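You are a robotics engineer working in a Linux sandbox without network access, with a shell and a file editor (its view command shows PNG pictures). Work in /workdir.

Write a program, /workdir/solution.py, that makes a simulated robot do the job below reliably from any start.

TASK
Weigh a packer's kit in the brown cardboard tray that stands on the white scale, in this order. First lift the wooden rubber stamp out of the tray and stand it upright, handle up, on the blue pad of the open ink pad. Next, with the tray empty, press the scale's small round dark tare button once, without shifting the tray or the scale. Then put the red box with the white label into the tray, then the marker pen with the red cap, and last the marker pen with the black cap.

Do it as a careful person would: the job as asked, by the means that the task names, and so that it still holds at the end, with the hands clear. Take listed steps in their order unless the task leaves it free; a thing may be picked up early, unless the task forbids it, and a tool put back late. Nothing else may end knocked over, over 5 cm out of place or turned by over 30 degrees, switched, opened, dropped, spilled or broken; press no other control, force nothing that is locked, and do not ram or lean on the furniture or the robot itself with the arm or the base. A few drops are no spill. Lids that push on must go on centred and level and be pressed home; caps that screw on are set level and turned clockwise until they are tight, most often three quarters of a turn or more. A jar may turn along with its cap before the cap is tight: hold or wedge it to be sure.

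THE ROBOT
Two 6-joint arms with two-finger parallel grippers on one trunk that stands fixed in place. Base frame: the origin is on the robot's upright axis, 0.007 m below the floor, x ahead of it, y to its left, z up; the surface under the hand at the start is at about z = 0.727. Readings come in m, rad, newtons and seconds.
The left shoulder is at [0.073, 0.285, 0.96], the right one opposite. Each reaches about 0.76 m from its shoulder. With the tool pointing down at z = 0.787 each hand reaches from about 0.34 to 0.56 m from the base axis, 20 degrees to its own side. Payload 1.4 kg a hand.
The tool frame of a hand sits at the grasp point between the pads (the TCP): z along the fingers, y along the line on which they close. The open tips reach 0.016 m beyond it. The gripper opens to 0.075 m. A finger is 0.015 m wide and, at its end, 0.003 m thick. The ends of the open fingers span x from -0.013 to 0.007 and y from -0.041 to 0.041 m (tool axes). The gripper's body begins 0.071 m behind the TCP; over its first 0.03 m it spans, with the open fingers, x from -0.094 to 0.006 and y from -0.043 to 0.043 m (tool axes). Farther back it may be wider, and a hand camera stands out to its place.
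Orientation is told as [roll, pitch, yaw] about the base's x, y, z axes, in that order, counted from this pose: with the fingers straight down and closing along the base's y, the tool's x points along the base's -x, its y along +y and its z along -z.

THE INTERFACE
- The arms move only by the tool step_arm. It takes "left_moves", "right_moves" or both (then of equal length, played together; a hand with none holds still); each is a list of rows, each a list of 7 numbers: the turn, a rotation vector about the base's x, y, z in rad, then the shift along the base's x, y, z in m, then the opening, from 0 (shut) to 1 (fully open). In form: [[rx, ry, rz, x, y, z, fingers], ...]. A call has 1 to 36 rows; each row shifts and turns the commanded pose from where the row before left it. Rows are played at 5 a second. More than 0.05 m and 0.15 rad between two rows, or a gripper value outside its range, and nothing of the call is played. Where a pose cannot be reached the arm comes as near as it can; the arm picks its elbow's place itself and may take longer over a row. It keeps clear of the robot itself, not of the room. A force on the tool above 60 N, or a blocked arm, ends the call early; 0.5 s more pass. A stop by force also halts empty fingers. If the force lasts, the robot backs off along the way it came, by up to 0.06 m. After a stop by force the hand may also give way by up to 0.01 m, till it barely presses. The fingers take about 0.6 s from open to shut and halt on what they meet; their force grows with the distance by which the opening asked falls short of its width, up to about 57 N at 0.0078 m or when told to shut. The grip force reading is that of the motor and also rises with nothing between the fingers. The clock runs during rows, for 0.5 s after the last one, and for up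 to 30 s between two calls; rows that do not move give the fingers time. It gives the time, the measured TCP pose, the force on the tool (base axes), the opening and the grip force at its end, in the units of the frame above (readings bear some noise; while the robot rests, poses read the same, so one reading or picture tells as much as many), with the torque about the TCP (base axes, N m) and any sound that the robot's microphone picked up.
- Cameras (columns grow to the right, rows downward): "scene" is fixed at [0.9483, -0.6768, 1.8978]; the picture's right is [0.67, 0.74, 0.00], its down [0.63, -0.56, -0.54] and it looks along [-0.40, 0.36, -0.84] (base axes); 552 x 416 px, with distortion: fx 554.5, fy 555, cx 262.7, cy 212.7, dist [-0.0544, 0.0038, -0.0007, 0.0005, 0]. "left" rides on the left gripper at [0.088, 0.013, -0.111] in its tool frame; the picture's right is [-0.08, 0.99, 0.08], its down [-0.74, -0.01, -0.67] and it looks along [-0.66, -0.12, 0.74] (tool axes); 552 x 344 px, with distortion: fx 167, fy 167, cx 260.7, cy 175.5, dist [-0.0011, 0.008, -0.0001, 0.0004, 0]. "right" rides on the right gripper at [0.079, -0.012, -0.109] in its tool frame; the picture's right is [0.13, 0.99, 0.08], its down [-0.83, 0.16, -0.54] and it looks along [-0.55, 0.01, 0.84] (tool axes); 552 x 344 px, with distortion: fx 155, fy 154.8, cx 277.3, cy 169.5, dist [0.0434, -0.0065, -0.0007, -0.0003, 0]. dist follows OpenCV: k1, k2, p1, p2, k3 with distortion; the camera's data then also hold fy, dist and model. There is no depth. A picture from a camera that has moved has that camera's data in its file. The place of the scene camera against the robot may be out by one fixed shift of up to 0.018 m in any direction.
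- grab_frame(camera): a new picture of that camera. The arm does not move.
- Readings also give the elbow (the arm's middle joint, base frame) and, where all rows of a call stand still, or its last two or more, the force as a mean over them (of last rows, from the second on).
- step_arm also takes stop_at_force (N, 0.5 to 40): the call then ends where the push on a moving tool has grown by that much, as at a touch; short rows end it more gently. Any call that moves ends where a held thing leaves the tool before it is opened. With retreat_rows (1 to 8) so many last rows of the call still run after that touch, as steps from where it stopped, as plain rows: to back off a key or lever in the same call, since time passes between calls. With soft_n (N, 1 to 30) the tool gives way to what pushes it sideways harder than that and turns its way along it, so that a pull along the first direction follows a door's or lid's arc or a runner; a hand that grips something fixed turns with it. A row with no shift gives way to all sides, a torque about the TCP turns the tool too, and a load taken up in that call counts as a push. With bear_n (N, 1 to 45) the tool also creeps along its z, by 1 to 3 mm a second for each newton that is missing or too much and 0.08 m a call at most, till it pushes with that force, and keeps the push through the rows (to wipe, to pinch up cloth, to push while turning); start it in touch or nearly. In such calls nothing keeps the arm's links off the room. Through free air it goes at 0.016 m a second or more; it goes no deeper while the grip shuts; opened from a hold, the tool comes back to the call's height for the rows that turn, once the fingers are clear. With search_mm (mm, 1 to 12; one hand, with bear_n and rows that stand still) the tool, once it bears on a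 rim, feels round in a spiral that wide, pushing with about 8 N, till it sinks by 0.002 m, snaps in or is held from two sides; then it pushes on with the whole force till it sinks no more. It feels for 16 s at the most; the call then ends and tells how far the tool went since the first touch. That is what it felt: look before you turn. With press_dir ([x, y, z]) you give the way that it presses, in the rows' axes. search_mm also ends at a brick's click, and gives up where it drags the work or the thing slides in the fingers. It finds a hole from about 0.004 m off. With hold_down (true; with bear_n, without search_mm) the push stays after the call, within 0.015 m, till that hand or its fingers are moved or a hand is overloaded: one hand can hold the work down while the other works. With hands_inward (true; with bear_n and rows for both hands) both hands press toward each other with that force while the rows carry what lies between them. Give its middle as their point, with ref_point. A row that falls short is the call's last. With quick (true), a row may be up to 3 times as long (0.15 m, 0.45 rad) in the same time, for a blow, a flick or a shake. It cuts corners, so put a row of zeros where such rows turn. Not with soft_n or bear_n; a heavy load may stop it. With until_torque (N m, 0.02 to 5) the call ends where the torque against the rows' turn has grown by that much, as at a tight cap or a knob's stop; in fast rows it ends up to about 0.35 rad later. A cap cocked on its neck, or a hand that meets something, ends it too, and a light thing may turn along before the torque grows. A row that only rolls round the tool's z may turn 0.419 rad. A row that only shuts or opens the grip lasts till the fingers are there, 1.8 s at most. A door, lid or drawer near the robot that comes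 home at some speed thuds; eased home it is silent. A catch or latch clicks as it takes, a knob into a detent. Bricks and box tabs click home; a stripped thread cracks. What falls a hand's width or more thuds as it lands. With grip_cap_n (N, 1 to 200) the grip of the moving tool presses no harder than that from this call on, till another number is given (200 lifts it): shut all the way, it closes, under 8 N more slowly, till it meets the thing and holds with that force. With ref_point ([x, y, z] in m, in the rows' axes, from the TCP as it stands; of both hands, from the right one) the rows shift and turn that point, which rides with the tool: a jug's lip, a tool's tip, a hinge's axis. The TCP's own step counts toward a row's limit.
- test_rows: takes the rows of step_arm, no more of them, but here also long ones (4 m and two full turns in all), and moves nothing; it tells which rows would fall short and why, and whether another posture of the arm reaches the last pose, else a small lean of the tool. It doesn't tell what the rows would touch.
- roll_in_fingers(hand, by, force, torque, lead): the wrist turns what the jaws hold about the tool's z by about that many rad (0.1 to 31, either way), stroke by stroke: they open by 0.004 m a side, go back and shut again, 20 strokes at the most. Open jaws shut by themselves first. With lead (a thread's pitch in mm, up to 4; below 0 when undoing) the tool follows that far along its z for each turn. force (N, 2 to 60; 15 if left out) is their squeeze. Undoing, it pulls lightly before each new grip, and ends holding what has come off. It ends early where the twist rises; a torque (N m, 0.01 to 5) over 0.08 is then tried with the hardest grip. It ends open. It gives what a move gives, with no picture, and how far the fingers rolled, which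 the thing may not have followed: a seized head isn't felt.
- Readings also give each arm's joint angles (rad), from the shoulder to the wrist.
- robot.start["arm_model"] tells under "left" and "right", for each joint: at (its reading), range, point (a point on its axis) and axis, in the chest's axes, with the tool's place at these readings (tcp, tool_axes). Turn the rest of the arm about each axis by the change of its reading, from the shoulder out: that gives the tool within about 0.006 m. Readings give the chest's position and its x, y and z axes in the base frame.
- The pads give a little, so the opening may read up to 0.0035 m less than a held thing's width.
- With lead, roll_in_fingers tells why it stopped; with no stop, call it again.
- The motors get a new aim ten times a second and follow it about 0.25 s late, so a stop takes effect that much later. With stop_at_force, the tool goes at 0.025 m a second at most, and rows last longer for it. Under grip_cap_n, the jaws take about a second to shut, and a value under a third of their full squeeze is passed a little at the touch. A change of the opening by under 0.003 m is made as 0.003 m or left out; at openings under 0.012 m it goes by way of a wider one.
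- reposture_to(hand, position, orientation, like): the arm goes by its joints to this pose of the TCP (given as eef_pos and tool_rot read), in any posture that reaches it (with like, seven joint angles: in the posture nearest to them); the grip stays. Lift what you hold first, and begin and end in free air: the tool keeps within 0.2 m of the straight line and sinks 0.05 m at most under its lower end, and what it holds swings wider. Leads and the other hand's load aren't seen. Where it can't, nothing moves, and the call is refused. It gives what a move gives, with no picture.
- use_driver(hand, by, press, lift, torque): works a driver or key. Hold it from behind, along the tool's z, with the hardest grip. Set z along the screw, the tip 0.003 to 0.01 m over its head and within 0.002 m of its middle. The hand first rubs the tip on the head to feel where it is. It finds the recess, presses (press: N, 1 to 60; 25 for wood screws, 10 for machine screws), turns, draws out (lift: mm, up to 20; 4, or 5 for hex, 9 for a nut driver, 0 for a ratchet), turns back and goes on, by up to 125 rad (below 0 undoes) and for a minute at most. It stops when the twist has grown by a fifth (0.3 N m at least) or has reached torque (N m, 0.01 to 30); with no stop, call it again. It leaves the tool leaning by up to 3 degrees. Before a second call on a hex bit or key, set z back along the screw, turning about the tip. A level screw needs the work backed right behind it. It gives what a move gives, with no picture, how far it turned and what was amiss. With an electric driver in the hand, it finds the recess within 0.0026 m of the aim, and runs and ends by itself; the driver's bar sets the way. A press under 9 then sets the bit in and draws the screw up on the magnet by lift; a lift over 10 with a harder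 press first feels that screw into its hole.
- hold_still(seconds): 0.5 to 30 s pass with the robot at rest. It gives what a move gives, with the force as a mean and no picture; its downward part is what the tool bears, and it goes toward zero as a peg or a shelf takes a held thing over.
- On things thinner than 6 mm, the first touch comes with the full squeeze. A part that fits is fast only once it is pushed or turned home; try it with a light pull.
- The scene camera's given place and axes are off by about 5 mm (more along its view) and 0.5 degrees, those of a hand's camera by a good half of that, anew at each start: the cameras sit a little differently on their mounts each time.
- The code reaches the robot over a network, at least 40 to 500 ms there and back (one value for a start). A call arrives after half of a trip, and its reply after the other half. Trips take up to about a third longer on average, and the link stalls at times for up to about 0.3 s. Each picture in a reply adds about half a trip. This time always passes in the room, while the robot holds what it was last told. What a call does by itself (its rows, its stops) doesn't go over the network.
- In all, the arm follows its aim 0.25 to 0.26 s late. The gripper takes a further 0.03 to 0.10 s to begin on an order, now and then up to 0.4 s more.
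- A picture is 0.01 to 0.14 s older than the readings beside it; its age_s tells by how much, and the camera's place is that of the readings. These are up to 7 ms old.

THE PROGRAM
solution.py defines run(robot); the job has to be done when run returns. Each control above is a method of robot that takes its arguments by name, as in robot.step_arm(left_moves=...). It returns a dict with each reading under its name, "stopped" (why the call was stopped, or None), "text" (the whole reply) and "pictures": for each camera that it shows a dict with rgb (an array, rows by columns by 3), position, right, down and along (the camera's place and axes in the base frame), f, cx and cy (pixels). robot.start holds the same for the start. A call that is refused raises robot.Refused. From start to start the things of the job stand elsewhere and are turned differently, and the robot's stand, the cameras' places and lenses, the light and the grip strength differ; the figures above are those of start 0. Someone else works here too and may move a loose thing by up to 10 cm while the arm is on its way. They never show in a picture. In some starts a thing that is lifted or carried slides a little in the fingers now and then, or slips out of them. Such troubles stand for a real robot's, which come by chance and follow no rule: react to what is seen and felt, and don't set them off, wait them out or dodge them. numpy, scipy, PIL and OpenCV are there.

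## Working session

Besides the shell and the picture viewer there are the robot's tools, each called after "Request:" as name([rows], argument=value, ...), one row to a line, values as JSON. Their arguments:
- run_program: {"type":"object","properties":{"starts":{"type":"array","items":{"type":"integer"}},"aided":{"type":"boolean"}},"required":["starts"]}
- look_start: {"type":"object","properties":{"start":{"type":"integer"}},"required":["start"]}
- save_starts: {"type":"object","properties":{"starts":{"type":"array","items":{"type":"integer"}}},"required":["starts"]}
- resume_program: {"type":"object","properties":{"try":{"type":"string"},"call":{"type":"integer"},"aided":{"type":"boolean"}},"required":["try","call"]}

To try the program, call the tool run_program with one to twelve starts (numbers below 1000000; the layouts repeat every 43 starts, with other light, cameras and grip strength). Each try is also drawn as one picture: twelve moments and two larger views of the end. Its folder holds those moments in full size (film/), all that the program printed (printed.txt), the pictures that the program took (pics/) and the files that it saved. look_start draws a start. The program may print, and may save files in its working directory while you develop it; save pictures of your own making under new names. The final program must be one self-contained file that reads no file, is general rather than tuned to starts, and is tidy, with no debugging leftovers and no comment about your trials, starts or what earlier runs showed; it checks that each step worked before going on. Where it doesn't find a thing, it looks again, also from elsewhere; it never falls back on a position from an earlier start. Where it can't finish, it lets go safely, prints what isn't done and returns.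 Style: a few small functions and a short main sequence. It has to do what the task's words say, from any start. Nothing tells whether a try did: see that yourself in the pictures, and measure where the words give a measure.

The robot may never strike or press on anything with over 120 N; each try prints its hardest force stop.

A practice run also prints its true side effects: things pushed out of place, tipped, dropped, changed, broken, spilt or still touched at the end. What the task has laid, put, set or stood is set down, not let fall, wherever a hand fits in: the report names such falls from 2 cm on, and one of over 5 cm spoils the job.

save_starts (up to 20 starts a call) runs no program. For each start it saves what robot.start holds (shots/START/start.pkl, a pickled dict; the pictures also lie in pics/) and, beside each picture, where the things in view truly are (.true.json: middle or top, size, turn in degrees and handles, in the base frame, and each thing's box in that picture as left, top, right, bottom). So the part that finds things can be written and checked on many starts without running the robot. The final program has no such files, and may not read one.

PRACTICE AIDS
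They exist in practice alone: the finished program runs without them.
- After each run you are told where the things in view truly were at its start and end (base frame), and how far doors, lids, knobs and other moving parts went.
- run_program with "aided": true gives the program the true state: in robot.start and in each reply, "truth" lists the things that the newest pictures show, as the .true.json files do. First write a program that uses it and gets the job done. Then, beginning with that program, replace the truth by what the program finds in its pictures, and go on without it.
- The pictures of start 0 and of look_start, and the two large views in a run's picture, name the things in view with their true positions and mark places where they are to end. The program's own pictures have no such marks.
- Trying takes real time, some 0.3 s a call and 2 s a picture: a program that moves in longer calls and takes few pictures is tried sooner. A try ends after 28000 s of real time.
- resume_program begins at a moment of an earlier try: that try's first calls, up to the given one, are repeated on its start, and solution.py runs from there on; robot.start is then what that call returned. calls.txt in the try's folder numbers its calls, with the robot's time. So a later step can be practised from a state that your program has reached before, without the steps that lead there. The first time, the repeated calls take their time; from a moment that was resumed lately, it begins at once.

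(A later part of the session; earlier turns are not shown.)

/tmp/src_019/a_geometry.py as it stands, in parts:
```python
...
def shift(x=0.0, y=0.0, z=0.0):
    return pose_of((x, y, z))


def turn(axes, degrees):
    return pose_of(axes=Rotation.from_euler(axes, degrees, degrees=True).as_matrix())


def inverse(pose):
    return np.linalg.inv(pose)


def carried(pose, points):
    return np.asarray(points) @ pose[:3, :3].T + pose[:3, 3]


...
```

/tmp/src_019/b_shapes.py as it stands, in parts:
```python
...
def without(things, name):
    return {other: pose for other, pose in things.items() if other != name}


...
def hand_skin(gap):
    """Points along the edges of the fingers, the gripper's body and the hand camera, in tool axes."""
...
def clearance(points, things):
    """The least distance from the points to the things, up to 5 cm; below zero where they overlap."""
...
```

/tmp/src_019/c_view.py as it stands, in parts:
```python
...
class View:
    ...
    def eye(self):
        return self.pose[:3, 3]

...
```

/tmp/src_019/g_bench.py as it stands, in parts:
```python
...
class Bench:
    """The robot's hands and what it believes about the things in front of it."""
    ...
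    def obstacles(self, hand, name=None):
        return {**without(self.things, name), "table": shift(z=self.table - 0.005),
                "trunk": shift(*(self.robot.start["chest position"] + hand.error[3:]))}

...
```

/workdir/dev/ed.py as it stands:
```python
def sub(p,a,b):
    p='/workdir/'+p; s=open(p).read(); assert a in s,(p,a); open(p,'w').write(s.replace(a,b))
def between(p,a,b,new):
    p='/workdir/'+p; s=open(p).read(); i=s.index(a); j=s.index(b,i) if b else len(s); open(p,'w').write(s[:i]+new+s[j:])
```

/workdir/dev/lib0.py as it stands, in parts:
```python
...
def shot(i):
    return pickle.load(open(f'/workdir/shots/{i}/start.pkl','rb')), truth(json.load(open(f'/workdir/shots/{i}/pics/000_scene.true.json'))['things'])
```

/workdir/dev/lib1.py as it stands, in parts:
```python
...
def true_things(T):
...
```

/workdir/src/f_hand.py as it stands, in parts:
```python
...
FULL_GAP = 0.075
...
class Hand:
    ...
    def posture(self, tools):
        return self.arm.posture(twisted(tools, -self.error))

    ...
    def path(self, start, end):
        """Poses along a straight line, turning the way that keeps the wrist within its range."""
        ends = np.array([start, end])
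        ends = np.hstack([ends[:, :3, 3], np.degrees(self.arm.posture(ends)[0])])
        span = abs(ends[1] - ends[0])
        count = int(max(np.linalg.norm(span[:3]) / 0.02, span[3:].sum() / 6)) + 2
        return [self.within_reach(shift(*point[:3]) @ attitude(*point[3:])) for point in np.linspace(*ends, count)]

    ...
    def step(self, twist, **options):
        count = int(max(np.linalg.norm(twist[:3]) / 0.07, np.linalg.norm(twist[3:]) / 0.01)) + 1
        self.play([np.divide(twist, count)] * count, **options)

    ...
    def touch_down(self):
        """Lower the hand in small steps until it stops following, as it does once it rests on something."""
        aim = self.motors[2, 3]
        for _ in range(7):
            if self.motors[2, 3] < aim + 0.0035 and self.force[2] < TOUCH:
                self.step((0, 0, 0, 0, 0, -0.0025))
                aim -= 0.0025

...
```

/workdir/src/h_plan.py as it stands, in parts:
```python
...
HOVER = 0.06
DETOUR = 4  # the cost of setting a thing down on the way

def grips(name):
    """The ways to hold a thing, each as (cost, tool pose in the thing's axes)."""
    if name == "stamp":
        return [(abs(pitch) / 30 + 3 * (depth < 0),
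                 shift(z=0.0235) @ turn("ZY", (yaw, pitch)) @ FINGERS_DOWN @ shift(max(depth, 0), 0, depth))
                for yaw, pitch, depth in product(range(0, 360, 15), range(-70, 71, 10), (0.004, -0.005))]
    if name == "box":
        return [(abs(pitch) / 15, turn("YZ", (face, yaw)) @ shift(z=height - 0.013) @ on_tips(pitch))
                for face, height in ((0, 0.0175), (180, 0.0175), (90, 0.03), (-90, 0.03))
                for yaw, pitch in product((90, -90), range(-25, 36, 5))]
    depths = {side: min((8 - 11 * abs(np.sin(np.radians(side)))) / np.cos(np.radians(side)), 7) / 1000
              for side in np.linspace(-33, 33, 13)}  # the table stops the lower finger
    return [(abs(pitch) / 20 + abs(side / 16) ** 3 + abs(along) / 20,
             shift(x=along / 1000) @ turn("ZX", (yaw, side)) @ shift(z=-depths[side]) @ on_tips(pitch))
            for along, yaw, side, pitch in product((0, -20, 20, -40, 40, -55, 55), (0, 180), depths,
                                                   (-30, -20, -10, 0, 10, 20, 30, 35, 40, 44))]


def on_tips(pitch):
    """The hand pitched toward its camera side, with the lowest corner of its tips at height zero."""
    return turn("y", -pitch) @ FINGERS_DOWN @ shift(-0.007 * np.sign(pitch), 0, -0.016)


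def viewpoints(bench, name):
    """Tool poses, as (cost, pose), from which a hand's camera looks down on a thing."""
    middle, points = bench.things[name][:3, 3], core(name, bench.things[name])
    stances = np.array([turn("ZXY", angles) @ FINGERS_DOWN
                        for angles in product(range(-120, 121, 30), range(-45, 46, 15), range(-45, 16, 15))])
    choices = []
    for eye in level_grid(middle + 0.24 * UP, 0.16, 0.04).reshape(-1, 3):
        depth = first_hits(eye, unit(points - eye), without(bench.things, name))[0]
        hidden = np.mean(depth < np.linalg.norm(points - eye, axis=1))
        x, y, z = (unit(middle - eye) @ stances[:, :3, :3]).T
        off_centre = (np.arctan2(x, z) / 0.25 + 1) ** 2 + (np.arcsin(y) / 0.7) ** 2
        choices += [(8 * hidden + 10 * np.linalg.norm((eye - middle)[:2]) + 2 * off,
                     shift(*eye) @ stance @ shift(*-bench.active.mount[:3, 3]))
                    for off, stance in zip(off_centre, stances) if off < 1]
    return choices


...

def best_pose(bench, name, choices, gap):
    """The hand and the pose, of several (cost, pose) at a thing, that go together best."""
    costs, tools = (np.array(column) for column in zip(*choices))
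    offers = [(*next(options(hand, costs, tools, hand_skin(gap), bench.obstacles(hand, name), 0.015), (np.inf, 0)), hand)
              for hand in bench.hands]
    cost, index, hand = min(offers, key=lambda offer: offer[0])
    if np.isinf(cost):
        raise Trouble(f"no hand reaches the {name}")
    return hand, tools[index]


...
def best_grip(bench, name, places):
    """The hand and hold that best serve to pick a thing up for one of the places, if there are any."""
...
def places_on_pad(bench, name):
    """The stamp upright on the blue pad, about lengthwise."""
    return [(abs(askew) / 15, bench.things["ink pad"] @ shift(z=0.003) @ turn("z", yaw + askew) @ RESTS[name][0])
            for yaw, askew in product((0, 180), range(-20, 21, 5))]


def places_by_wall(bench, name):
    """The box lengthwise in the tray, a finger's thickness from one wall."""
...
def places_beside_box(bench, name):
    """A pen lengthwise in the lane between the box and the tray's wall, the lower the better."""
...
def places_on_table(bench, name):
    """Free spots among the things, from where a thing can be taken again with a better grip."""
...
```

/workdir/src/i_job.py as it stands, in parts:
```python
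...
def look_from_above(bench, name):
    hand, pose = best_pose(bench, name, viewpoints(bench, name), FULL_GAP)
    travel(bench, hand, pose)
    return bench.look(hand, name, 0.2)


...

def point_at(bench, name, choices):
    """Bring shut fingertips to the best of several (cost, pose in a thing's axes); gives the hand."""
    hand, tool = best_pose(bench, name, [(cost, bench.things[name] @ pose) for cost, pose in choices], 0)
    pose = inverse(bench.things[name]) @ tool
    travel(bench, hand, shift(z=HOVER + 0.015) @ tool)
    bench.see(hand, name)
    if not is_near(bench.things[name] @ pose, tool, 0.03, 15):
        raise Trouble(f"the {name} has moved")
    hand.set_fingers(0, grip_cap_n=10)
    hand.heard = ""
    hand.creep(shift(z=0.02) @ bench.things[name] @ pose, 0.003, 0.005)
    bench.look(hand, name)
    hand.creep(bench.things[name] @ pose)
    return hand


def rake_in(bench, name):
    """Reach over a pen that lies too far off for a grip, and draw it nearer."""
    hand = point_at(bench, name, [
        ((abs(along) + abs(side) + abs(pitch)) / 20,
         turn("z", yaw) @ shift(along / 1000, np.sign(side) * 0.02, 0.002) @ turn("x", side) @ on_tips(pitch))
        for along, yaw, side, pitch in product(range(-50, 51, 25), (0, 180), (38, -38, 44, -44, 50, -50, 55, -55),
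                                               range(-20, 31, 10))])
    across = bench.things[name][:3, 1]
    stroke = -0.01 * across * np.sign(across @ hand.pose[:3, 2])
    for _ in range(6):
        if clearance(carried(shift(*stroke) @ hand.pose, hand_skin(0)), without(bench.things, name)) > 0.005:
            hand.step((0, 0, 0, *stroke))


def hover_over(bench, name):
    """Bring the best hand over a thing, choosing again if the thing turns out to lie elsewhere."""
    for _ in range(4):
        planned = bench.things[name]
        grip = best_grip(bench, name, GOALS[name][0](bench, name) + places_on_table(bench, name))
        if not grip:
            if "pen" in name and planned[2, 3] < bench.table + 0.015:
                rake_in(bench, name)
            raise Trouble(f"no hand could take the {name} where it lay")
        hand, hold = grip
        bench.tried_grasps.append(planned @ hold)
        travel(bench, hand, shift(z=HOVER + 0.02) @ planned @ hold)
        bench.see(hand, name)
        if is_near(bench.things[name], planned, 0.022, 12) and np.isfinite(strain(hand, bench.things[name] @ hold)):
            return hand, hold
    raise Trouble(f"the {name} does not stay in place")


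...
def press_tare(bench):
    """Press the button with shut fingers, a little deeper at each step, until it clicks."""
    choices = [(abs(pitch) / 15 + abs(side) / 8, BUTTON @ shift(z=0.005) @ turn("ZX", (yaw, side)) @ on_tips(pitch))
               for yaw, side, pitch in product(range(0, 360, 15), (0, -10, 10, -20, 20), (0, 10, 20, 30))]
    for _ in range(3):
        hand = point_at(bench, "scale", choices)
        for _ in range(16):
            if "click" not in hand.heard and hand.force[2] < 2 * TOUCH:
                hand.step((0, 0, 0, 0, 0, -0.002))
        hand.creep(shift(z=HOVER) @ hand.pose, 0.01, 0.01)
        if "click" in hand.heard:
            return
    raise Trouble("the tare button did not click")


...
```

```bash
cd /workdir/dev; export OMP_NUM_THREADS=1 OPENBLAS_NUM_THREADS=1; grep -A6 "PLAN black" ../runs/027_start15/trace.txt | head -8 | cut -c1-170;  grep -A5 "PLAN red" ../runs/027_start35/trace.txt | cut -c1-170| head -30; cat > r3.py <<'E'
from lib1 import *
import types,time
for i,n in ((15,'black pen'),(35,'red pen')):
    s,T=shot(i); b=Bench(types.SimpleNamespace(start=s)); b.things=true_things(T); b.table=T['box']['foot_top_z'][0]
    b.things['tray']=b.things['scale'].copy(); b.things[n][2,3]=b.table+.009
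    P=list(product(range(-60, 61, 20), (0, 180), (30,-30,38, -38, 44, -44, 50, -50, 55, -55),range(-30, 41, 10)))
    tools=np.array([b.things[n]@turn("z", yaw) @ shift(along / 1000, np.sign(side) * 0.02, 0.002) @ turn("x", side) @ on_tips(pitch) for along,yaw,side,pitch in P])
    for h in b.hands:
        room=np.minimum(h.posture(tools)[1],h.posture(shift(z=.06)@tools)[1])
        for k in np.argsort(-room)[:14]:
            if room[k]>0: print(i,h.side,P[k],'%.2f'%room[k],{kk:round(1000*clearance(carried(tools[k],hand_skin(0)),{kk:v})) for kk,v in b.obstacles(h,n).items() if kk in('tray','scale','table')},np.degrees(h.posture(tools[k])[0]).round())
E
python r3.py
```

```text
138 PLAN black pen None
While bringing the black pen: no hand reaches the black pen
141   fingers 0.0379 0.1 F [0.8, 0.9, -1.1] t 250.7
147 look right black pen True 0/1 tra0.89 ink0.86 bla0.90 sca0.97 sta0.62 box0.69 red0.93 (689 10 753|144 0 0) err[0.0 2.5 -2.9 -2.6 -0.7 12.5]
147 PLAN black pen None
While bringing the black pen: no hand reaches the black pen
150   fingers 0.0528 0.1 F [-3.9, -4.1, -0.8] t 262.0
154 look right black pen True 0/1 tra0.96 ink0.87 bla0.90 sca0.96 sta0.65 box0.58 red0.94 (692 11 753|144 0 0) err[-0.3 2.4 -2.9 -2.8 0.0 12.7]
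91 PLAN red pen None
While bringing the red pen: no hand reaches the red pen
94   fingers 0.075 0.0 F [1.0, -1.1, -2.1] t 197.5
98 look right red pen False 3/5 0/10 tra0.91 ink0.88 bla0.89 sca0.96 sta0.34 box0.58 (789 -318 726|53 0 0) err[-0.9 0.5 -2.4 -7.4 -8.6 2.1]
100 look right red pen True 0/1 tra0.94 red0.94 sca0.84 (790 -317 726|51 0 0) err[1.5 -0.3 -2.3 -7.2 -6.4 -1.0]
100 PLAN red pen None
While bringing the red pen: no hand reaches the red pen
103   fingers 0.075 0.0 F [-6.4, 1.0, 0.7] t 221.5
107 look right red pen True 0/1 tra0.91 red0.87 sca0.95 box0.29 (789 -316 726|52 0 0) err[1.3 0.2 -1.8 -7.4 -7.5 0.4]
107 PLAN red pen ('right', '(-60 8 12|-155 33 -140)', array([-6., 47., 19., 64.]))
109 look right red pen True 0/1 tra0.91 red0.92 bla0.84 sca0.95 box0.12 (788 -320 726|52 0 0) err[1.7 0.5 -1.7 -7.6 -10.1 0.0]
113 look right red pen True 0/1 tra0.90 red0.90 bla0.78 sca0.93 (784 -318 726|51 0 0) err[2.0 0.5 -2.1 -9.2 -6.9 -2.3]
117   crept [-0.1 -0.1 0.0 0.0 -0.4 -0.0] F [4.5, -0.5, -0.3]
122   fingers 0.0158 19.4 F [-4.1, -0.5, 1.9] t 252.4
126 look right tray True 0/1 tra0.91 ink0.82 sca0.96 sta0.33 box0.65 red0.82 (545 -53 735|82 -0 0) err[0.3 0.5 -2.5 -8.2 -13.2 1.5] (-34 1 44|179 -40 -146)
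15 left (-60, 180, 50, 40) 0.44 {'tray': -1, 'scale': -2, 'table': -4} [-34.  53.  35. -38.]
15 left (-60, 180, 55, 40) 0.44 {'tray': -1, 'scale': -3, 'table': -8} [-35.  56.  39. -43.]
15 left (-60, 180, 44, 40) 0.44 {'tray': -1, 'scale': -3, 'table': 0} [-33.  50.  30. -34.]
15 left (-60, 180, 38, 40) 0.42 {'tray': -1, 'scale': -2, 'table': 4} [-31.  48.  25. -29.]
15 left (-60, 180, 30, 40) 0.38 {'tray': -1, 'scale': -2, 'table': 10} [-29.  46.  18. -25.]
15 left (-40, 180, 50, 40) 0.22 {'tray': -1, 'scale': -2, 'table': -4} [-34.  53.  35. -38.]
15 left (-40, 180, 55, 40) 0.22 {'tray': 1, 'scale': -3, 'table': -8} [-35.  56.  39. -43.]
15 left (-40, 180, 44, 40) 0.22 {'tray': -1, 'scale': -3, 'table': 0} [-33.  50.  30. -34.]
15 left (-40, 180, 38, 40) 0.20 {'tray': -1, 'scale': -2, 'table': 4} [-31.  48.  26. -29.]
15 left (-40, 180, 30, 40) 0.16 {'tray': -1, 'scale': -2, 'table': 10} [-29.  46.  19. -25.]
15 left (-60, 180, 55, 30) 0.02 {'tray': -1, 'scale': -2, 'table': 6} [-36.  45.  46. -35.]
15 left (-60, 180, 50, 30) 0.01 {'tray': -1, 'scale': -3, 'table': 11} [-35.  42.  41. -31.]
15 right (-60, 180, 55, 40) 0.64 {'tray': -1, 'scale': -3, 'table': -8} [ 32.  62. -21. -76.]
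15 right (-60, 180, 55, 30) 0.60 {'tray': -1, 'scale': -2, 'table': 6} [ 29.  60.  -8. -75.]
15 right (-40, 180, 55, 40) 0.56 {'tray': 1, 'scale': -3, 'table': -8} [ 30.  62. -19. -75.]
15 right (-60, 180, 50, 40) 0.56 {'tray': -1, 'scale': -2, 'table': -4} [ 33.  58. -22. -75.]
15 right (-60, 180, 50, 30) 0.50 {'tray': -1, 'scale': -3, 'table': 11} [ 29.  56.  -9. -74.]
15 right (-40, 180, 55, 30) 0.50 {'tray': -1, 'scale': -2, 'table': 6} [ 27.  60.  -6. -74.]
15 right (-40, 180, 50, 40) 0.48 {'tray': -1, 'scale': -2, 'table': -4} [ 31.  58. -20. -74.]
15 right (-20, 180, 55, 40) 0.47 {'tray': 3, 'scale': -3, 'table': -8} [ 28.  63. -17. -74.]
15 right (-60, 180, 55, 20) 0.47 {'tray': -1, 'scale': -2, 'table': 13} [ 26.  57.   5. -74.]
15 right (-60, 180, 44, 40) 0.43 {'tray': -1, 'scale': -3, 'table': 0} [ 33.  53. -23. -73.]
15 right (-40, 180, 50, 30) 0.41 {'tray': -1, 'scale': -3, 'table': 11} [ 27.  56.  -8. -73.]
15 right (-20, 180, 55, 30) 0.40 {'tray': -1, 'scale': -2, 'table': 6} [ 25.  60.  -5. -73.]
15 right (-20, 180, 50, 40) 0.39 {'tray': 0, 'scale': -2, 'table': -4} [ 29.  59. -19. -73.]
15 right (0, 180, 55, 40) 0.38 {'tray': 3, 'scale': -3, 'table': -8} [ 27.  63. -15. -74.]
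35 right (-60, 0, -55, 40) 0.41 {'tray': 50, 'scale': 50, 'table': -8} [-4. 63. 11. 71.]
35 right (-60, 0, -50, 40) 0.33 {'tray': 50, 'scale': 50, 'table': -4} [-5. 60. 12. 69.]
35 right (-60, 0, -55, 30) 0.29 {'tray': 50, 'scale': 50, 'table': 6} [-1. 60. -1. 70.]
35 right (-40, 0, -55, 40) 0.29 {'tray': 50, 'scale': 50, 'table': -8} [-3. 64.  9. 70.]
35 right (-60, 0, -44, 40) 0.22 {'tray': 50, 'scale': 50, 'table': 0} [-5. 55. 15. 66.]
35 right (-40, 0, -50, 40) 0.21 {'tray': 50, 'scale': 50, 'table': -4} [-3. 60. 11. 68.]
35 right (60, 180, 55, -30) 0.21 {'tray': 50, 'scale': 50, 'table': -16} [ -10.   60.    6. -106.]
35 right (-60, 0, -50, 30) 0.21 {'tray': 50, 'scale': 50, 'table': 11} [-2. 56.  1. 68.]
35 right (40, 180, 55, -30) 0.20 {'tray': 50, 'scale': 50, 'table': -16} [  -8.   60.    4. -107.]
35 right (60, 180, 55, -20) 0.18 {'tray': 50, 'scale': 50, 'table': -3} [  -7.   57.   -6. -108.]
35 right (60, 180, 50, -30) 0.18 {'tray': 50, 'scale': 50, 'table': -12} [ -10.   56.    8. -108.]
35 right (40, 180, 55, -20) 0.17 {'tray': 50, 'scale': 50, 'table': -3} [  -5.   57.   -8. -108.]
35 right (40, 180, 50, -30) 0.16 {'tray': 50, 'scale': 50, 'table': -12} [  -8.   56.    6. -109.]
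35 right (-40, 0, -55, 30) 0.16 {'tray': 50, 'scale': 50, 'table': 6} [ 0. 60. -3. 69.]
```

```bash
cd /workdir/dev; export OMP_NUM_THREADS=1 OPENBLAS_NUM_THREADS=1; cat > r3.py <<'E'
from lib1 import *
import types,time
for i,n in ((15,'black pen'),(35,'red pen')):
    s,T=shot(i); b=Bench(types.SimpleNamespace(start=s)); b.things=true_things(T); b.table=T['box']['foot_top_z'][0]
    b.things['tray']=b.things['scale'].copy(); b.things[n][2,3]=b.table+.009
    P=list(product(range(-50, 51, 25), (0, 180), (30,-30,38, -38, 44, -44, 50, -50, 55, -55),range(-30, 41, 10),(0,-15,15,-30,30,-45,45)))
    tools=np.array([b.things[n]@turn("z", yaw) @ shift(along / 1000, np.sign(side) * 0.02, 0.002) @ turn("ZX", (skew,side)) @ on_tips(pitch) for along,yaw,side,pitch,skew in P])
    for h in b.hands:
        room=np.minimum(h.posture(tools)[1],h.posture(shift(z=.06)@tools)[1]); c=0; c0=0
        for k in np.argsort(-room):
            if room[k]<0.03: break
            cl={kk:round(1000*clearance(carried(tools[k],hand_skin(0)),{kk:v})) for kk,v in b.obstacles(h).items() if kk in('tray','scale','table',n)}
            if min(cl['tray'],cl['scale'],cl['table']-3)>=8 and cl[n]>=1 and (c<6 or P[k][4]==0 and c0<3):
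                c+=1; c0+=P[k][4]==0; print(i,h.side,P[k],'%.2f'%room[k],cl,np.degrees(h.posture(tools[k])[0]).round())
E
python r3.py
```

```text
35 right (-50, 0, -44, 30, 15) 0.04 {'tray': 50, 'scale': 50, 'red pen': 1, 'table': 13} [-5. 49. 17. 77.]
35 right (50, 180, 50, 10, 45) 0.04 {'tray': 50, 'scale': 50, 'red pen': 1, 'table': 13} [ -9.  51.   3. -80.]
```

```bash
cd /workdir/dev; export OMP_NUM_THREADS=1 OPENBLAS_NUM_THREADS=1; sed -i 's/>=8 and cl\[n\]>=1/>=5 and cl[n]>=-5/' r3.py; python r3.py
```

```text
15 left (-25, 180, 50, 30, -45) 0.62 {'tray': 12, 'scale': 5, 'black pen': -2, 'table': 11} [-27.  56.  -0. -67.]
15 left (-25, 180, 44, 30, -45) 0.49 {'tray': 14, 'scale': 11, 'black pen': -1, 'table': 13} [-26.  51.  -3. -65.]
15 left (-25, 180, 50, 30, -30) 0.42 {'tray': 16, 'scale': 5, 'black pen': -1, 'table': 11} [-30.  55.  15. -57.]
15 left (-25, 180, 50, 20, -45) 0.42 {'tray': 14, 'scale': 5, 'black pen': -3, 'table': 13} [-30.  52.  11. -65.]
15 left (0, 180, 50, 30, -45) 0.36 {'tray': 30, 'scale': 25, 'black pen': -2, 'table': 11} [-27.  56.   0. -67.]
15 left (-25, 180, 38, 30, -45) 0.33 {'tray': 16, 'scale': 17, 'black pen': -1, 'table': 13} [-25.  47.  -6. -63.]
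15 right (-25, 180, 55, 20, -30) 0.38 {'tray': 9, 'scale': 8, 'black pen': -3, 'table': 13} [ 31.  54. -25. -94.]
15 right (-25, 180, 55, 0, -45) 0.30 {'tray': 7, 'scale': 5, 'black pen': -3, 'table': 13} [  29.   54.  -15. -101.]
15 right (0, 180, 55, 0, -45) 0.28 {'tray': 9, 'scale': 25, 'black pen': -5, 'table': 13} [  26.   54.  -13. -100.]
15 right (-25, 180, 50, 0, -45) 0.28 {'tray': 10, 'scale': 6, 'black pen': -3, 'table': 13} [  28.   49.  -14. -102.]
15 right (0, 180, 55, 20, -30) 0.27 {'tray': 11, 'scale': 13, 'black pen': -3, 'table': 13} [ 28.  54. -23. -92.]
15 right (0, 0, -55, 20, -45) 0.26 {'tray': 12, 'scale': 7, 'black pen': -1, 'table': 13} [29. 57.  4. 79.]
15 right (-25, 0, -55, -10, 0) 0.14 {'tray': 27, 'scale': 12, 'black pen': -2, 'table': 9} [ 23.  54.  16. 108.]
15 right (0, 0, -50, 0, 0) 0.09 {'tray': 8, 'scale': 5, 'black pen': 0, 'table': 13} [ 24.  46.  23. 111.]
15 right (0, 0, -55, 10, 0) 0.06 {'tray': 18, 'scale': 8, 'black pen': -1, 'table': 13} [ 21.  45.  37. 114.]
35 right (-50, 0, -55, 20, 30) 0.27 {'tray': 50, 'scale': 50, 'red pen': -3, 'table': 13} [-5. 56. 18. 88.]
35 right (50, 180, 55, 20, 45) 0.26 {'tray': 50, 'scale': 50, 'red pen': -1, 'table': 13} [ -6.  57.  -9. -82.]
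35 right (50, 180, 55, 10, 30) 0.26 {'tray': 50, 'scale': 50, 'red pen': -1, 'table': 13} [ -6.  55. -12. -91.]
35 right (50, 180, 55, -10, 15) 0.26 {'tray': 50, 'scale': 50, 'red pen': -2, 'table': 9} [ -7.  56.  -3. -99.]
35 right (50, 180, 55, 0, 15) 0.25 {'tray': 50, 'scale': 50, 'red pen': -2, 'table': 13} [  -4.   54.  -15. -101.]
35 right (-50, 0, -55, 0, 45) 0.25 {'tray': 50, 'scale': 50, 'red pen': -5, 'table': 13} [-3. 55.  8. 96.]
35 right (-50, 0, -50, 30, 0) 0.14 {'tray': 50, 'scale': 50, 'red pen': 0, 'table': 11} [-1. 56. -0. 67.]
35 right (50, 180, 55, -10, 0) 0.13 {'tray': 50, 'scale': 50, 'red pen': -1, 'table': 9} [  -3.   53.  -19. -111.]
35 right (50, 180, 44, -20, 0) 0.11 {'tray': 50, 'scale': 50, 'red pen': 1, 'table': 9} [  -7.   47.   -3. -112.]
```

```bash
cd /workdir; python - <<'E'
import sys; sys.path.insert(0,'dev')
from ed import *
between('src/i_job.py','def rake_in','def hover_over','''def rake_in(bench, name):
    """Reach over a pen that lies too far off for a grip, and draw it nearer."""
    pen = bench.things[name]
    way = min((1, -1), key=lambda way: min(np.linalg.norm(carried(pen, (0, way * 0.05, 0)) - hand.arm.origin)
                                           for hand in bench.hands))
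    hand = point_at(bench, name, rakes(bench, name, way), 0.008)
    hand.touch_down()
    hand.step((0, 0, 0, *(way * STROKE * pen[:3, 1])))


''')
sub('src/i_job.py','def point_at(bench, name, choices):','def point_at(bench, name, choices, margin):')
sub('src/i_job.py','for cost, pose in choices], 0)','for cost, pose in choices], 0, margin)')
sub('src/i_job.py','point_at(bench, "scale", choices)','point_at(bench, "scale", choices, 0.015)')
sub('src/i_job.py','viewpoints(bench, name), FULL_GAP)','viewpoints(bench, name), FULL_GAP, 0.015)')
sub('src/h_plan.py','def best_pose(bench, name, choices, gap):','def best_pose(bench, name, choices, gap, margin):')
sub('src/h_plan.py','bench.obstacles(hand, name), 0.015)','bench.obstacles(hand, name), margin)')
sub('src/h_plan.py','DETOUR =','STROKE = 0.05\nDETOUR =')
sub('src/h_plan.py','def viewpoints','''def rakes(bench, name, way):
    """The ways to set shut fingertips behind a pen, with room for a stroke one way along its y."""
    points, others, choices = hand_skin(0), without(bench.things, name), []
    for yaw, side, pitch in product(range(0, 360, 15), (40, -40, 48, -48, 54, -54), range(-10, 31, 10)):
        pose = shift(0, -way * 0.023, 0.002) @ turn("ZX", (yaw, side)) @ on_tips(pitch)
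        if clearance(carried(pose, points), {name: np.eye(4)}) > 0:
            choices += [((abs(along) + abs(side)) / 20, shift(x=along / 1000) @ pose) for along in range(-50, 51, 25)]
    drawn = bench.things[name] @ shift(y=way * STROKE)
    return [(cost, pose) for cost, pose in choices if clearance(carried(drawn @ pose, points), others) > 0.005]


def viewpoints''')
E
cd dev; cat > r4.py <<'E'
from lib1 import *
import types,time
from multiprocessing import Pool
class Stop(Exception): pass
def one(a):
    i,n,dx,dy,dyaw=a
    s,T=shot(i); b=Bench(types.SimpleNamespace(start=s)); b.things=true_things(T); b.table=T['box']['foot_top_z'][0]
    b.things['tray']=b.things['scale'].copy(); b.things[n][2,3]=b.table+.009; b.known_top=ConvexHull([p[:2,3] for p in b.things.values()]).equations
    b.things['stamp']=places_on_pad(b,'stamp')[4][1]; b.things['box']=places_by_wall(b,'box')[0][1]
    b.things[n]=shift(dx,dy)@b.things[n]@turn('z',dyaw); o=str(a); t=time.time()
    def pa(b,n,ch,m):
        h,tool=best_pose(b,n,[(c,b.things[n]@p) for c,p in ch],0,m); raise Stop(h,tool)
    sys.modules['lib1'].point_at=pa
    for _ in range(3):
        g=best_grip(b,n,places_beside_box(b,n)+places_on_table(b,n))
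        if g: o+=' grip %s s%.0f x%.0f'%(g[0].side,np.degrees(np.arcsin(abs(g[1][2,1]))),g[1][0,3]*1000); break
        try: rake_in(b,n)
        except Stop as e:
            h,tool=e.args; q=inverse(b.things[n])@tool@shift(z=.016); o+=' rake %s r%.2f x%.0f'%(h.side,h.posture(tool)[1],q[0,3]*1000); b.things[n]=b.things[n]@shift(y=-np.sign(q[1,3])*.035)
        except Exception as e: o+=repr(e); break
    return o+' %.0fs'%(time.time()-t)
for l in Pool(2).imap(one,[(15,'black pen',d,0,0) for d in (-.01,0,.01,.02,.04)]+[(15,'black pen',.015,.032,12)]+[(35,'red pen',d,0,0) for d in (0,.01,.02,.03,.04)]+[(34,'black pen',d,0,0) for d in (.02,.04,.06)]+[(30,'red pen',d,0,0) for d in (.02,.04)]+[(0,'black pen',d,0,0) for d in (.02,.04,.06)]): print(l)
E
export OMP_NUM_THREADS=1 OPENBLAS_NUM_THREADS=1; python r4.py
```

```text
(15, 'black pen', -0.01, 0, 0) rake left r0.22 x-3 grip right s28 x-38 4s
(15, 'black pen', 0, 0, 0) rake left r0.36 x-1 grip right s33 x51 4s
(15, 'black pen', 0.01, 0, 0) rake left r0.26 x-1 grip right s33 x-4 4s
(15, 'black pen', 0.02, 0, 0) rake left r0.25 x2 rake left r0.23 x1 grip right s27 x54 8s
(15, 'black pen', 0.04, 0, 0) rake left r0.31 x27 rake right r0.16 x6 grip right s33 x-17 7s
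(15, 'black pen', 0.015, 0.032, 12) rake left r0.38 x-1 rake left r0.37 x-1 grip right s33 x-35 7s
(35, 'red pen', 0, 0, 0) grip right s33 x-60 1s
(35, 'red pen', 0.01, 0, 0) rake right r0.10 x-56 grip right s28 x-60 4s
(35, 'red pen', 0.02, 0, 0)Trouble('no hand reaches the red pen') 3s
(35, 'red pen', 0.03, 0, 0)Trouble('no hand reaches the red pen') 3s
(35, 'red pen', 0.04, 0, 0)Trouble('no hand reaches the red pen') 3s
(34, 'black pen', 0.02, 0, 0) grip right s28 x-60 1s
(34, 'black pen', 0.04, 0, 0) rake left r0.04 x7 grip right s28 x-60 4s
(34, 'black pen', 0.06, 0, 0)Trouble('no hand reaches the black pen') 3s
(30, 'red pen', 0.02, 0, 0) grip right s28 x60 1s
(30, 'red pen', 0.04, 0, 0) rake right r0.20 x54 grip right s33 x60 3s
(0, 'black pen', 0.02, 0, 0) grip left s28 x-60 1s
(0, 'black pen', 0.04, 0, 0) rake right r0.19 x7 grip right s33 x-4 8s
(0, 'black pen', 0.06, 0, 0) rake right r0.08 x7 grip left s33 x-60 4s
```

```bash
cd /workdir; python - <<'E'
import sys; sys.path.insert(0,'dev')
from ed import *
sub('src/h_plan.py','np.linspace(-33, 33, 13)','range(-36, 37, 6)')
sub('src/h_plan.py','range(0, 360, 15), (40, -40, 48, -48, 54, -54), range(-10, 31, 10)','range(0, 360, 10), (40, -40, 48, -48, 54, -54, 58, -58), range(-10, 31, 10)')
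sub('src/h_plan.py','{name: np.eye(4)}) > 0:','{name: np.eye(4)}) > -0.002:')
sub('src/h_plan.py','for along in range(-50, 51, 25)]','for along in range(-54, 55, 27)]')
E
cd dev; export OMP_NUM_THREADS=1 OPENBLAS_NUM_THREADS=1; python r4.py; cd ..; dev/build.sh
```

```text
(15, 'black pen', -0.01, 0, 0) rake left r0.24 x-2 grip right s30 x-41 7s
(15, 'black pen', 0, 0, 0) rake left r0.35 x-2 grip right s30 x-4 7s
(15, 'black pen', 0.01, 0, 0) rake left r0.26 x2 grip right s36 x51 7s
(15, 'black pen', 0.02, 0, 0) rake left r0.25 x2 grip right s36 x-4 7s
(15, 'black pen', 0.04, 0, 0) rake left r0.14 x3 rake right r0.26 x6 grip right s24 x2 13s
(15, 'black pen', 0.015, 0.032, 12) rake left r0.38 x-1 rake left r0.37 x-1 grip right s36 x-35 13s
(35, 'red pen', 0, 0, 0) grip right s36 x-60 1s
(35, 'red pen', 0.01, 0, 0) grip right s36 x-60 1s
(35, 'red pen', 0.02, 0, 0) rake right r0.11 x-60 grip right s30 x-60 7s
(35, 'red pen', 0.03, 0, 0)Trouble('no hand reaches the red pen') 6s
(35, 'red pen', 0.04, 0, 0)Trouble('no hand reaches the red pen') 6s
(34, 'black pen', 0.02, 0, 0) grip right s30 x-60 1s
(34, 'black pen', 0.04, 0, 0) grip right s36 x-60 1s
(34, 'black pen', 0.06, 0, 0) rake right r0.08 x-60 grip right s36 x-60 7s
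(30, 'red pen', 0.02, 0, 0) grip right s30 x60 1s
(30, 'red pen', 0.04, 0, 0) rake right r0.26 x58 grip right s36 x60 6s
(0, 'black pen', 0.02, 0, 0) grip right s36 x-4 6s
(0, 'black pen', 0.04, 0, 0) grip left s36 x-60 1s
(0, 'black pen', 0.06, 0, 0) rake right r0.18 x7 grip right s36 x-4 10s
```

Request:
run_program(starts=[15,58,101])

```text
start 15: the program ran to its end; ended at 448 s after 217 calls; force stops 0; side effects: none; picture: runs/028_start15/film.png
truly, at the start (base frame, m): rubber stamp middle [0.477, 0.029, 0.788], turned 49.0 degrees; ink pad top [0.53, 0.242, 0.741], turned -10.0 degrees; packing scale tare button middle [0.356, 0.06, 0.746], slid to -0.0 (shut 0.0, open 0.002); sealed box of zip bags middle [0.239, -0.147, 0.745], turned 109.0 degrees; packing tray middle [0.477, 0.029, 0.77], turned 49.0 degrees; marker pen middle [0.554, -0.253, 0.736], turned 65.0 degrees; marker pen middle [0.694, 0.005, 0.736], turned 145.0 degrees; packing scale middle [0.457, 0.046, 0.736], turned -131.0 degrees; ink pad middle [0.536, 0.278, 0.735], turned -10.0 degrees; wooden bench dog middle [0.271, -0.492, 0.75], turned 49.0 degrees
truly, at the end (base frame, m): rubber stamp middle [0.532, 0.243, 0.78], turned -10.0 degrees; ink pad top [0.53, 0.242, 0.741], turned -10.0 degrees; packing scale tare button middle [0.356, 0.06, 0.746], slid to -0.0 (shut 0.0, open 0.002); sealed box of zip bags middle [0.466, 0.034, 0.767], turned -42.0 degrees; packing tray middle [0.476, 0.027, 0.77], turned 49.0 degrees; marker pen middle [0.517, -0.006, 0.758], turned 50.0 degrees; marker pen middle [0.497, 0.003, 0.758], turned -131.0 degrees; wooden bench dog middle [0.271, -0.492, 0.75], turned 49.0 degrees; empty zip bag middle [0.335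, -0.555, 0.731]; empty zip bag middle [0.341, -0.558, 0.733]; empty zip bag middle [0.348, -0.553, 0.732]; empty zip bag middle [0.351, -0.562, 0.735]; empty zip bag middle [0.369, -0.56, 0.732]; empty zip bag middle [0.367, -0.568, 0.734]; cotton swab middle [0.318, -0.647, 0.772], turned 179.0 degrees; empty zip bag middle [0.369, -0.572, 0.735]
truly, parts that move: packing scale tare button slides from 0 (shut) to 2 (open) mm: -0 at the start, -0 to 0.9 on the way, -0 at the end
While bringing the black pen: no hand could take the black pen where it lay
Done.
calls 217 robot time 442.0 cpu 111

start 58: the program ran to its end; ended at 454 s after 226 calls; force stops 0; side effects: marker pen was let fall 2 cm into its place; picture: runs/028_start58/film.png
truly, at the start (base frame, m): rubber stamp middle [0.477, 0.029, 0.788], turned 49.0 degrees; ink pad top [0.53, 0.242, 0.741], turned -10.0 degrees; packing scale tare button middle [0.356, 0.06, 0.746], slid to -0.0 (shut 0.0, open 0.002); sealed box of zip bags middle [0.239, -0.147, 0.745], turned 109.0 degrees; packing tray middle [0.477, 0.029, 0.77], turned 49.0 degrees; marker pen middle [0.554, -0.253, 0.736], turned 65.0 degrees; marker pen middle [0.694, 0.005, 0.736], turned 145.0 degrees; packing scale middle [0.457, 0.046, 0.736], turned -131.0 degrees; ink pad middle [0.536, 0.278, 0.735], turned -10.0 degrees; wooden bench dog middle [0.271, -0.492, 0.75], turned 49.0 degrees
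truly, at the end (base frame, m): rubber stamp middle [0.531, 0.24, 0.78], turned -12.0 degrees; ink pad top [0.53, 0.242, 0.741], turned -10.0 degrees; packing scale tare button middle [0.356, 0.06, 0.746], slid to -0.0 (shut 0.0, open 0.002); sealed box of zip bags middle [0.472, 0.042, 0.767], turned -39.0 degrees; packing tray middle [0.481, 0.033, 0.77], turned 51.0 degrees; marker pen middle [0.516, 0.009, 0.758], turned 51.0 degrees; marker pen middle [0.521, 0.007, 0.774], turned -134.0 degrees; wooden bench dog middle [0.271, -0.492, 0.75], turned 49.0 degrees; empty zip bag middle [0.335, -0.555, 0.731]; empty zip bag middle [0.341, -0.558, 0.733]; empty zip bag middle [0.348, -0.553, 0.732]; empty zip bag middle [0.351, -0.562, 0.735]; empty zip bag middle [0.369, -0.56, 0.732]; empty zip bag middle [0.367, -0.568, 0.734]; empty zip bag middle [0.369, -0.572, 0.735]; cotton swab middle [0.318, -0.647, 0.772], turned 179.0 degrees
truly, parts that move: packing scale tare button slides from 0 (shut) to 2 (open) mm: -0 at the start, -0 to 2 on the way, -0 at the end
While bringing the black pen: no hand could take the black pen where it lay
Done.
calls 226 robot time 447.2 cpu 111

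start 101: the program ran to its end; ended at 431 s after 206 calls; force stops 0; side effects: none; picture: runs/028_start101/film.png
truly, at the start (base frame, m): rubber stamp middle [0.477, 0.029, 0.788], turned 49.0 degrees; ink pad top [0.53, 0.242, 0.741], turned -10.0 degrees; packing scale tare button middle [0.356, 0.06, 0.746], slid to -0.0 (shut 0.0, open 0.002); sealed box of zip bags middle [0.239, -0.147, 0.745], turned 109.0 degrees; packing tray middle [0.477, 0.029, 0.77], turned 49.0 degrees; marker pen middle [0.554, -0.253, 0.736], turned 65.0 degrees; marker pen middle [0.694, 0.005, 0.736], turned 145.0 degrees; packing scale middle [0.457, 0.046, 0.736], turned -131.0 degrees; ink pad middle [0.536, 0.278, 0.735], turned -10.0 degrees; wooden bench dog middle [0.271, -0.492, 0.75], turned 49.0 degrees
truly, at the end (base frame, m): rubber stamp middle [0.532, 0.24, 0.78], turned -11.0 degrees; ink pad top [0.531, 0.242, 0.741], turned -10.0 degrees; packing scale tare button middle [0.356, 0.06, 0.746], slid to -0.0 (shut 0.0, open 0.002); sealed box of zip bags middle [0.467, 0.039, 0.767], turned -40.0 degrees; packing tray middle [0.477, 0.029, 0.77], turned 50.0 degrees; marker pen middle [0.519, -0.003, 0.757], turned 51.0 degrees; marker pen middle [0.499, 0.009, 0.759], turned -129.0 degrees; wooden bench dog middle [0.271, -0.492, 0.75], turned 49.0 degrees; empty zip bag middle [0.335, -0.555, 0.731]; empty zip bag middle [0.341, -0.558, 0.733]; empty zip bag middle [0.348, -0.553, 0.732]; empty zip bag middle [0.351, -0.562, 0.735]; empty zip bag middle [0.369, -0.56, 0.732]; empty zip bag middle [0.367, -0.568, 0.734]; empty zip bag middle [0.369, -0.572, 0.735]; empty zip bag middle [0.376, -0.573, 0.733]
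truly, parts that move: packing scale tare button slides from 0 (shut) to 2 (open) mm: -0 at the start, -0 to 0.9 on the way, -0 at the end
While bringing the black pen: no hand could take the black pen where it lay
Done.
calls 206 robot time 423.9 cpu 81
```

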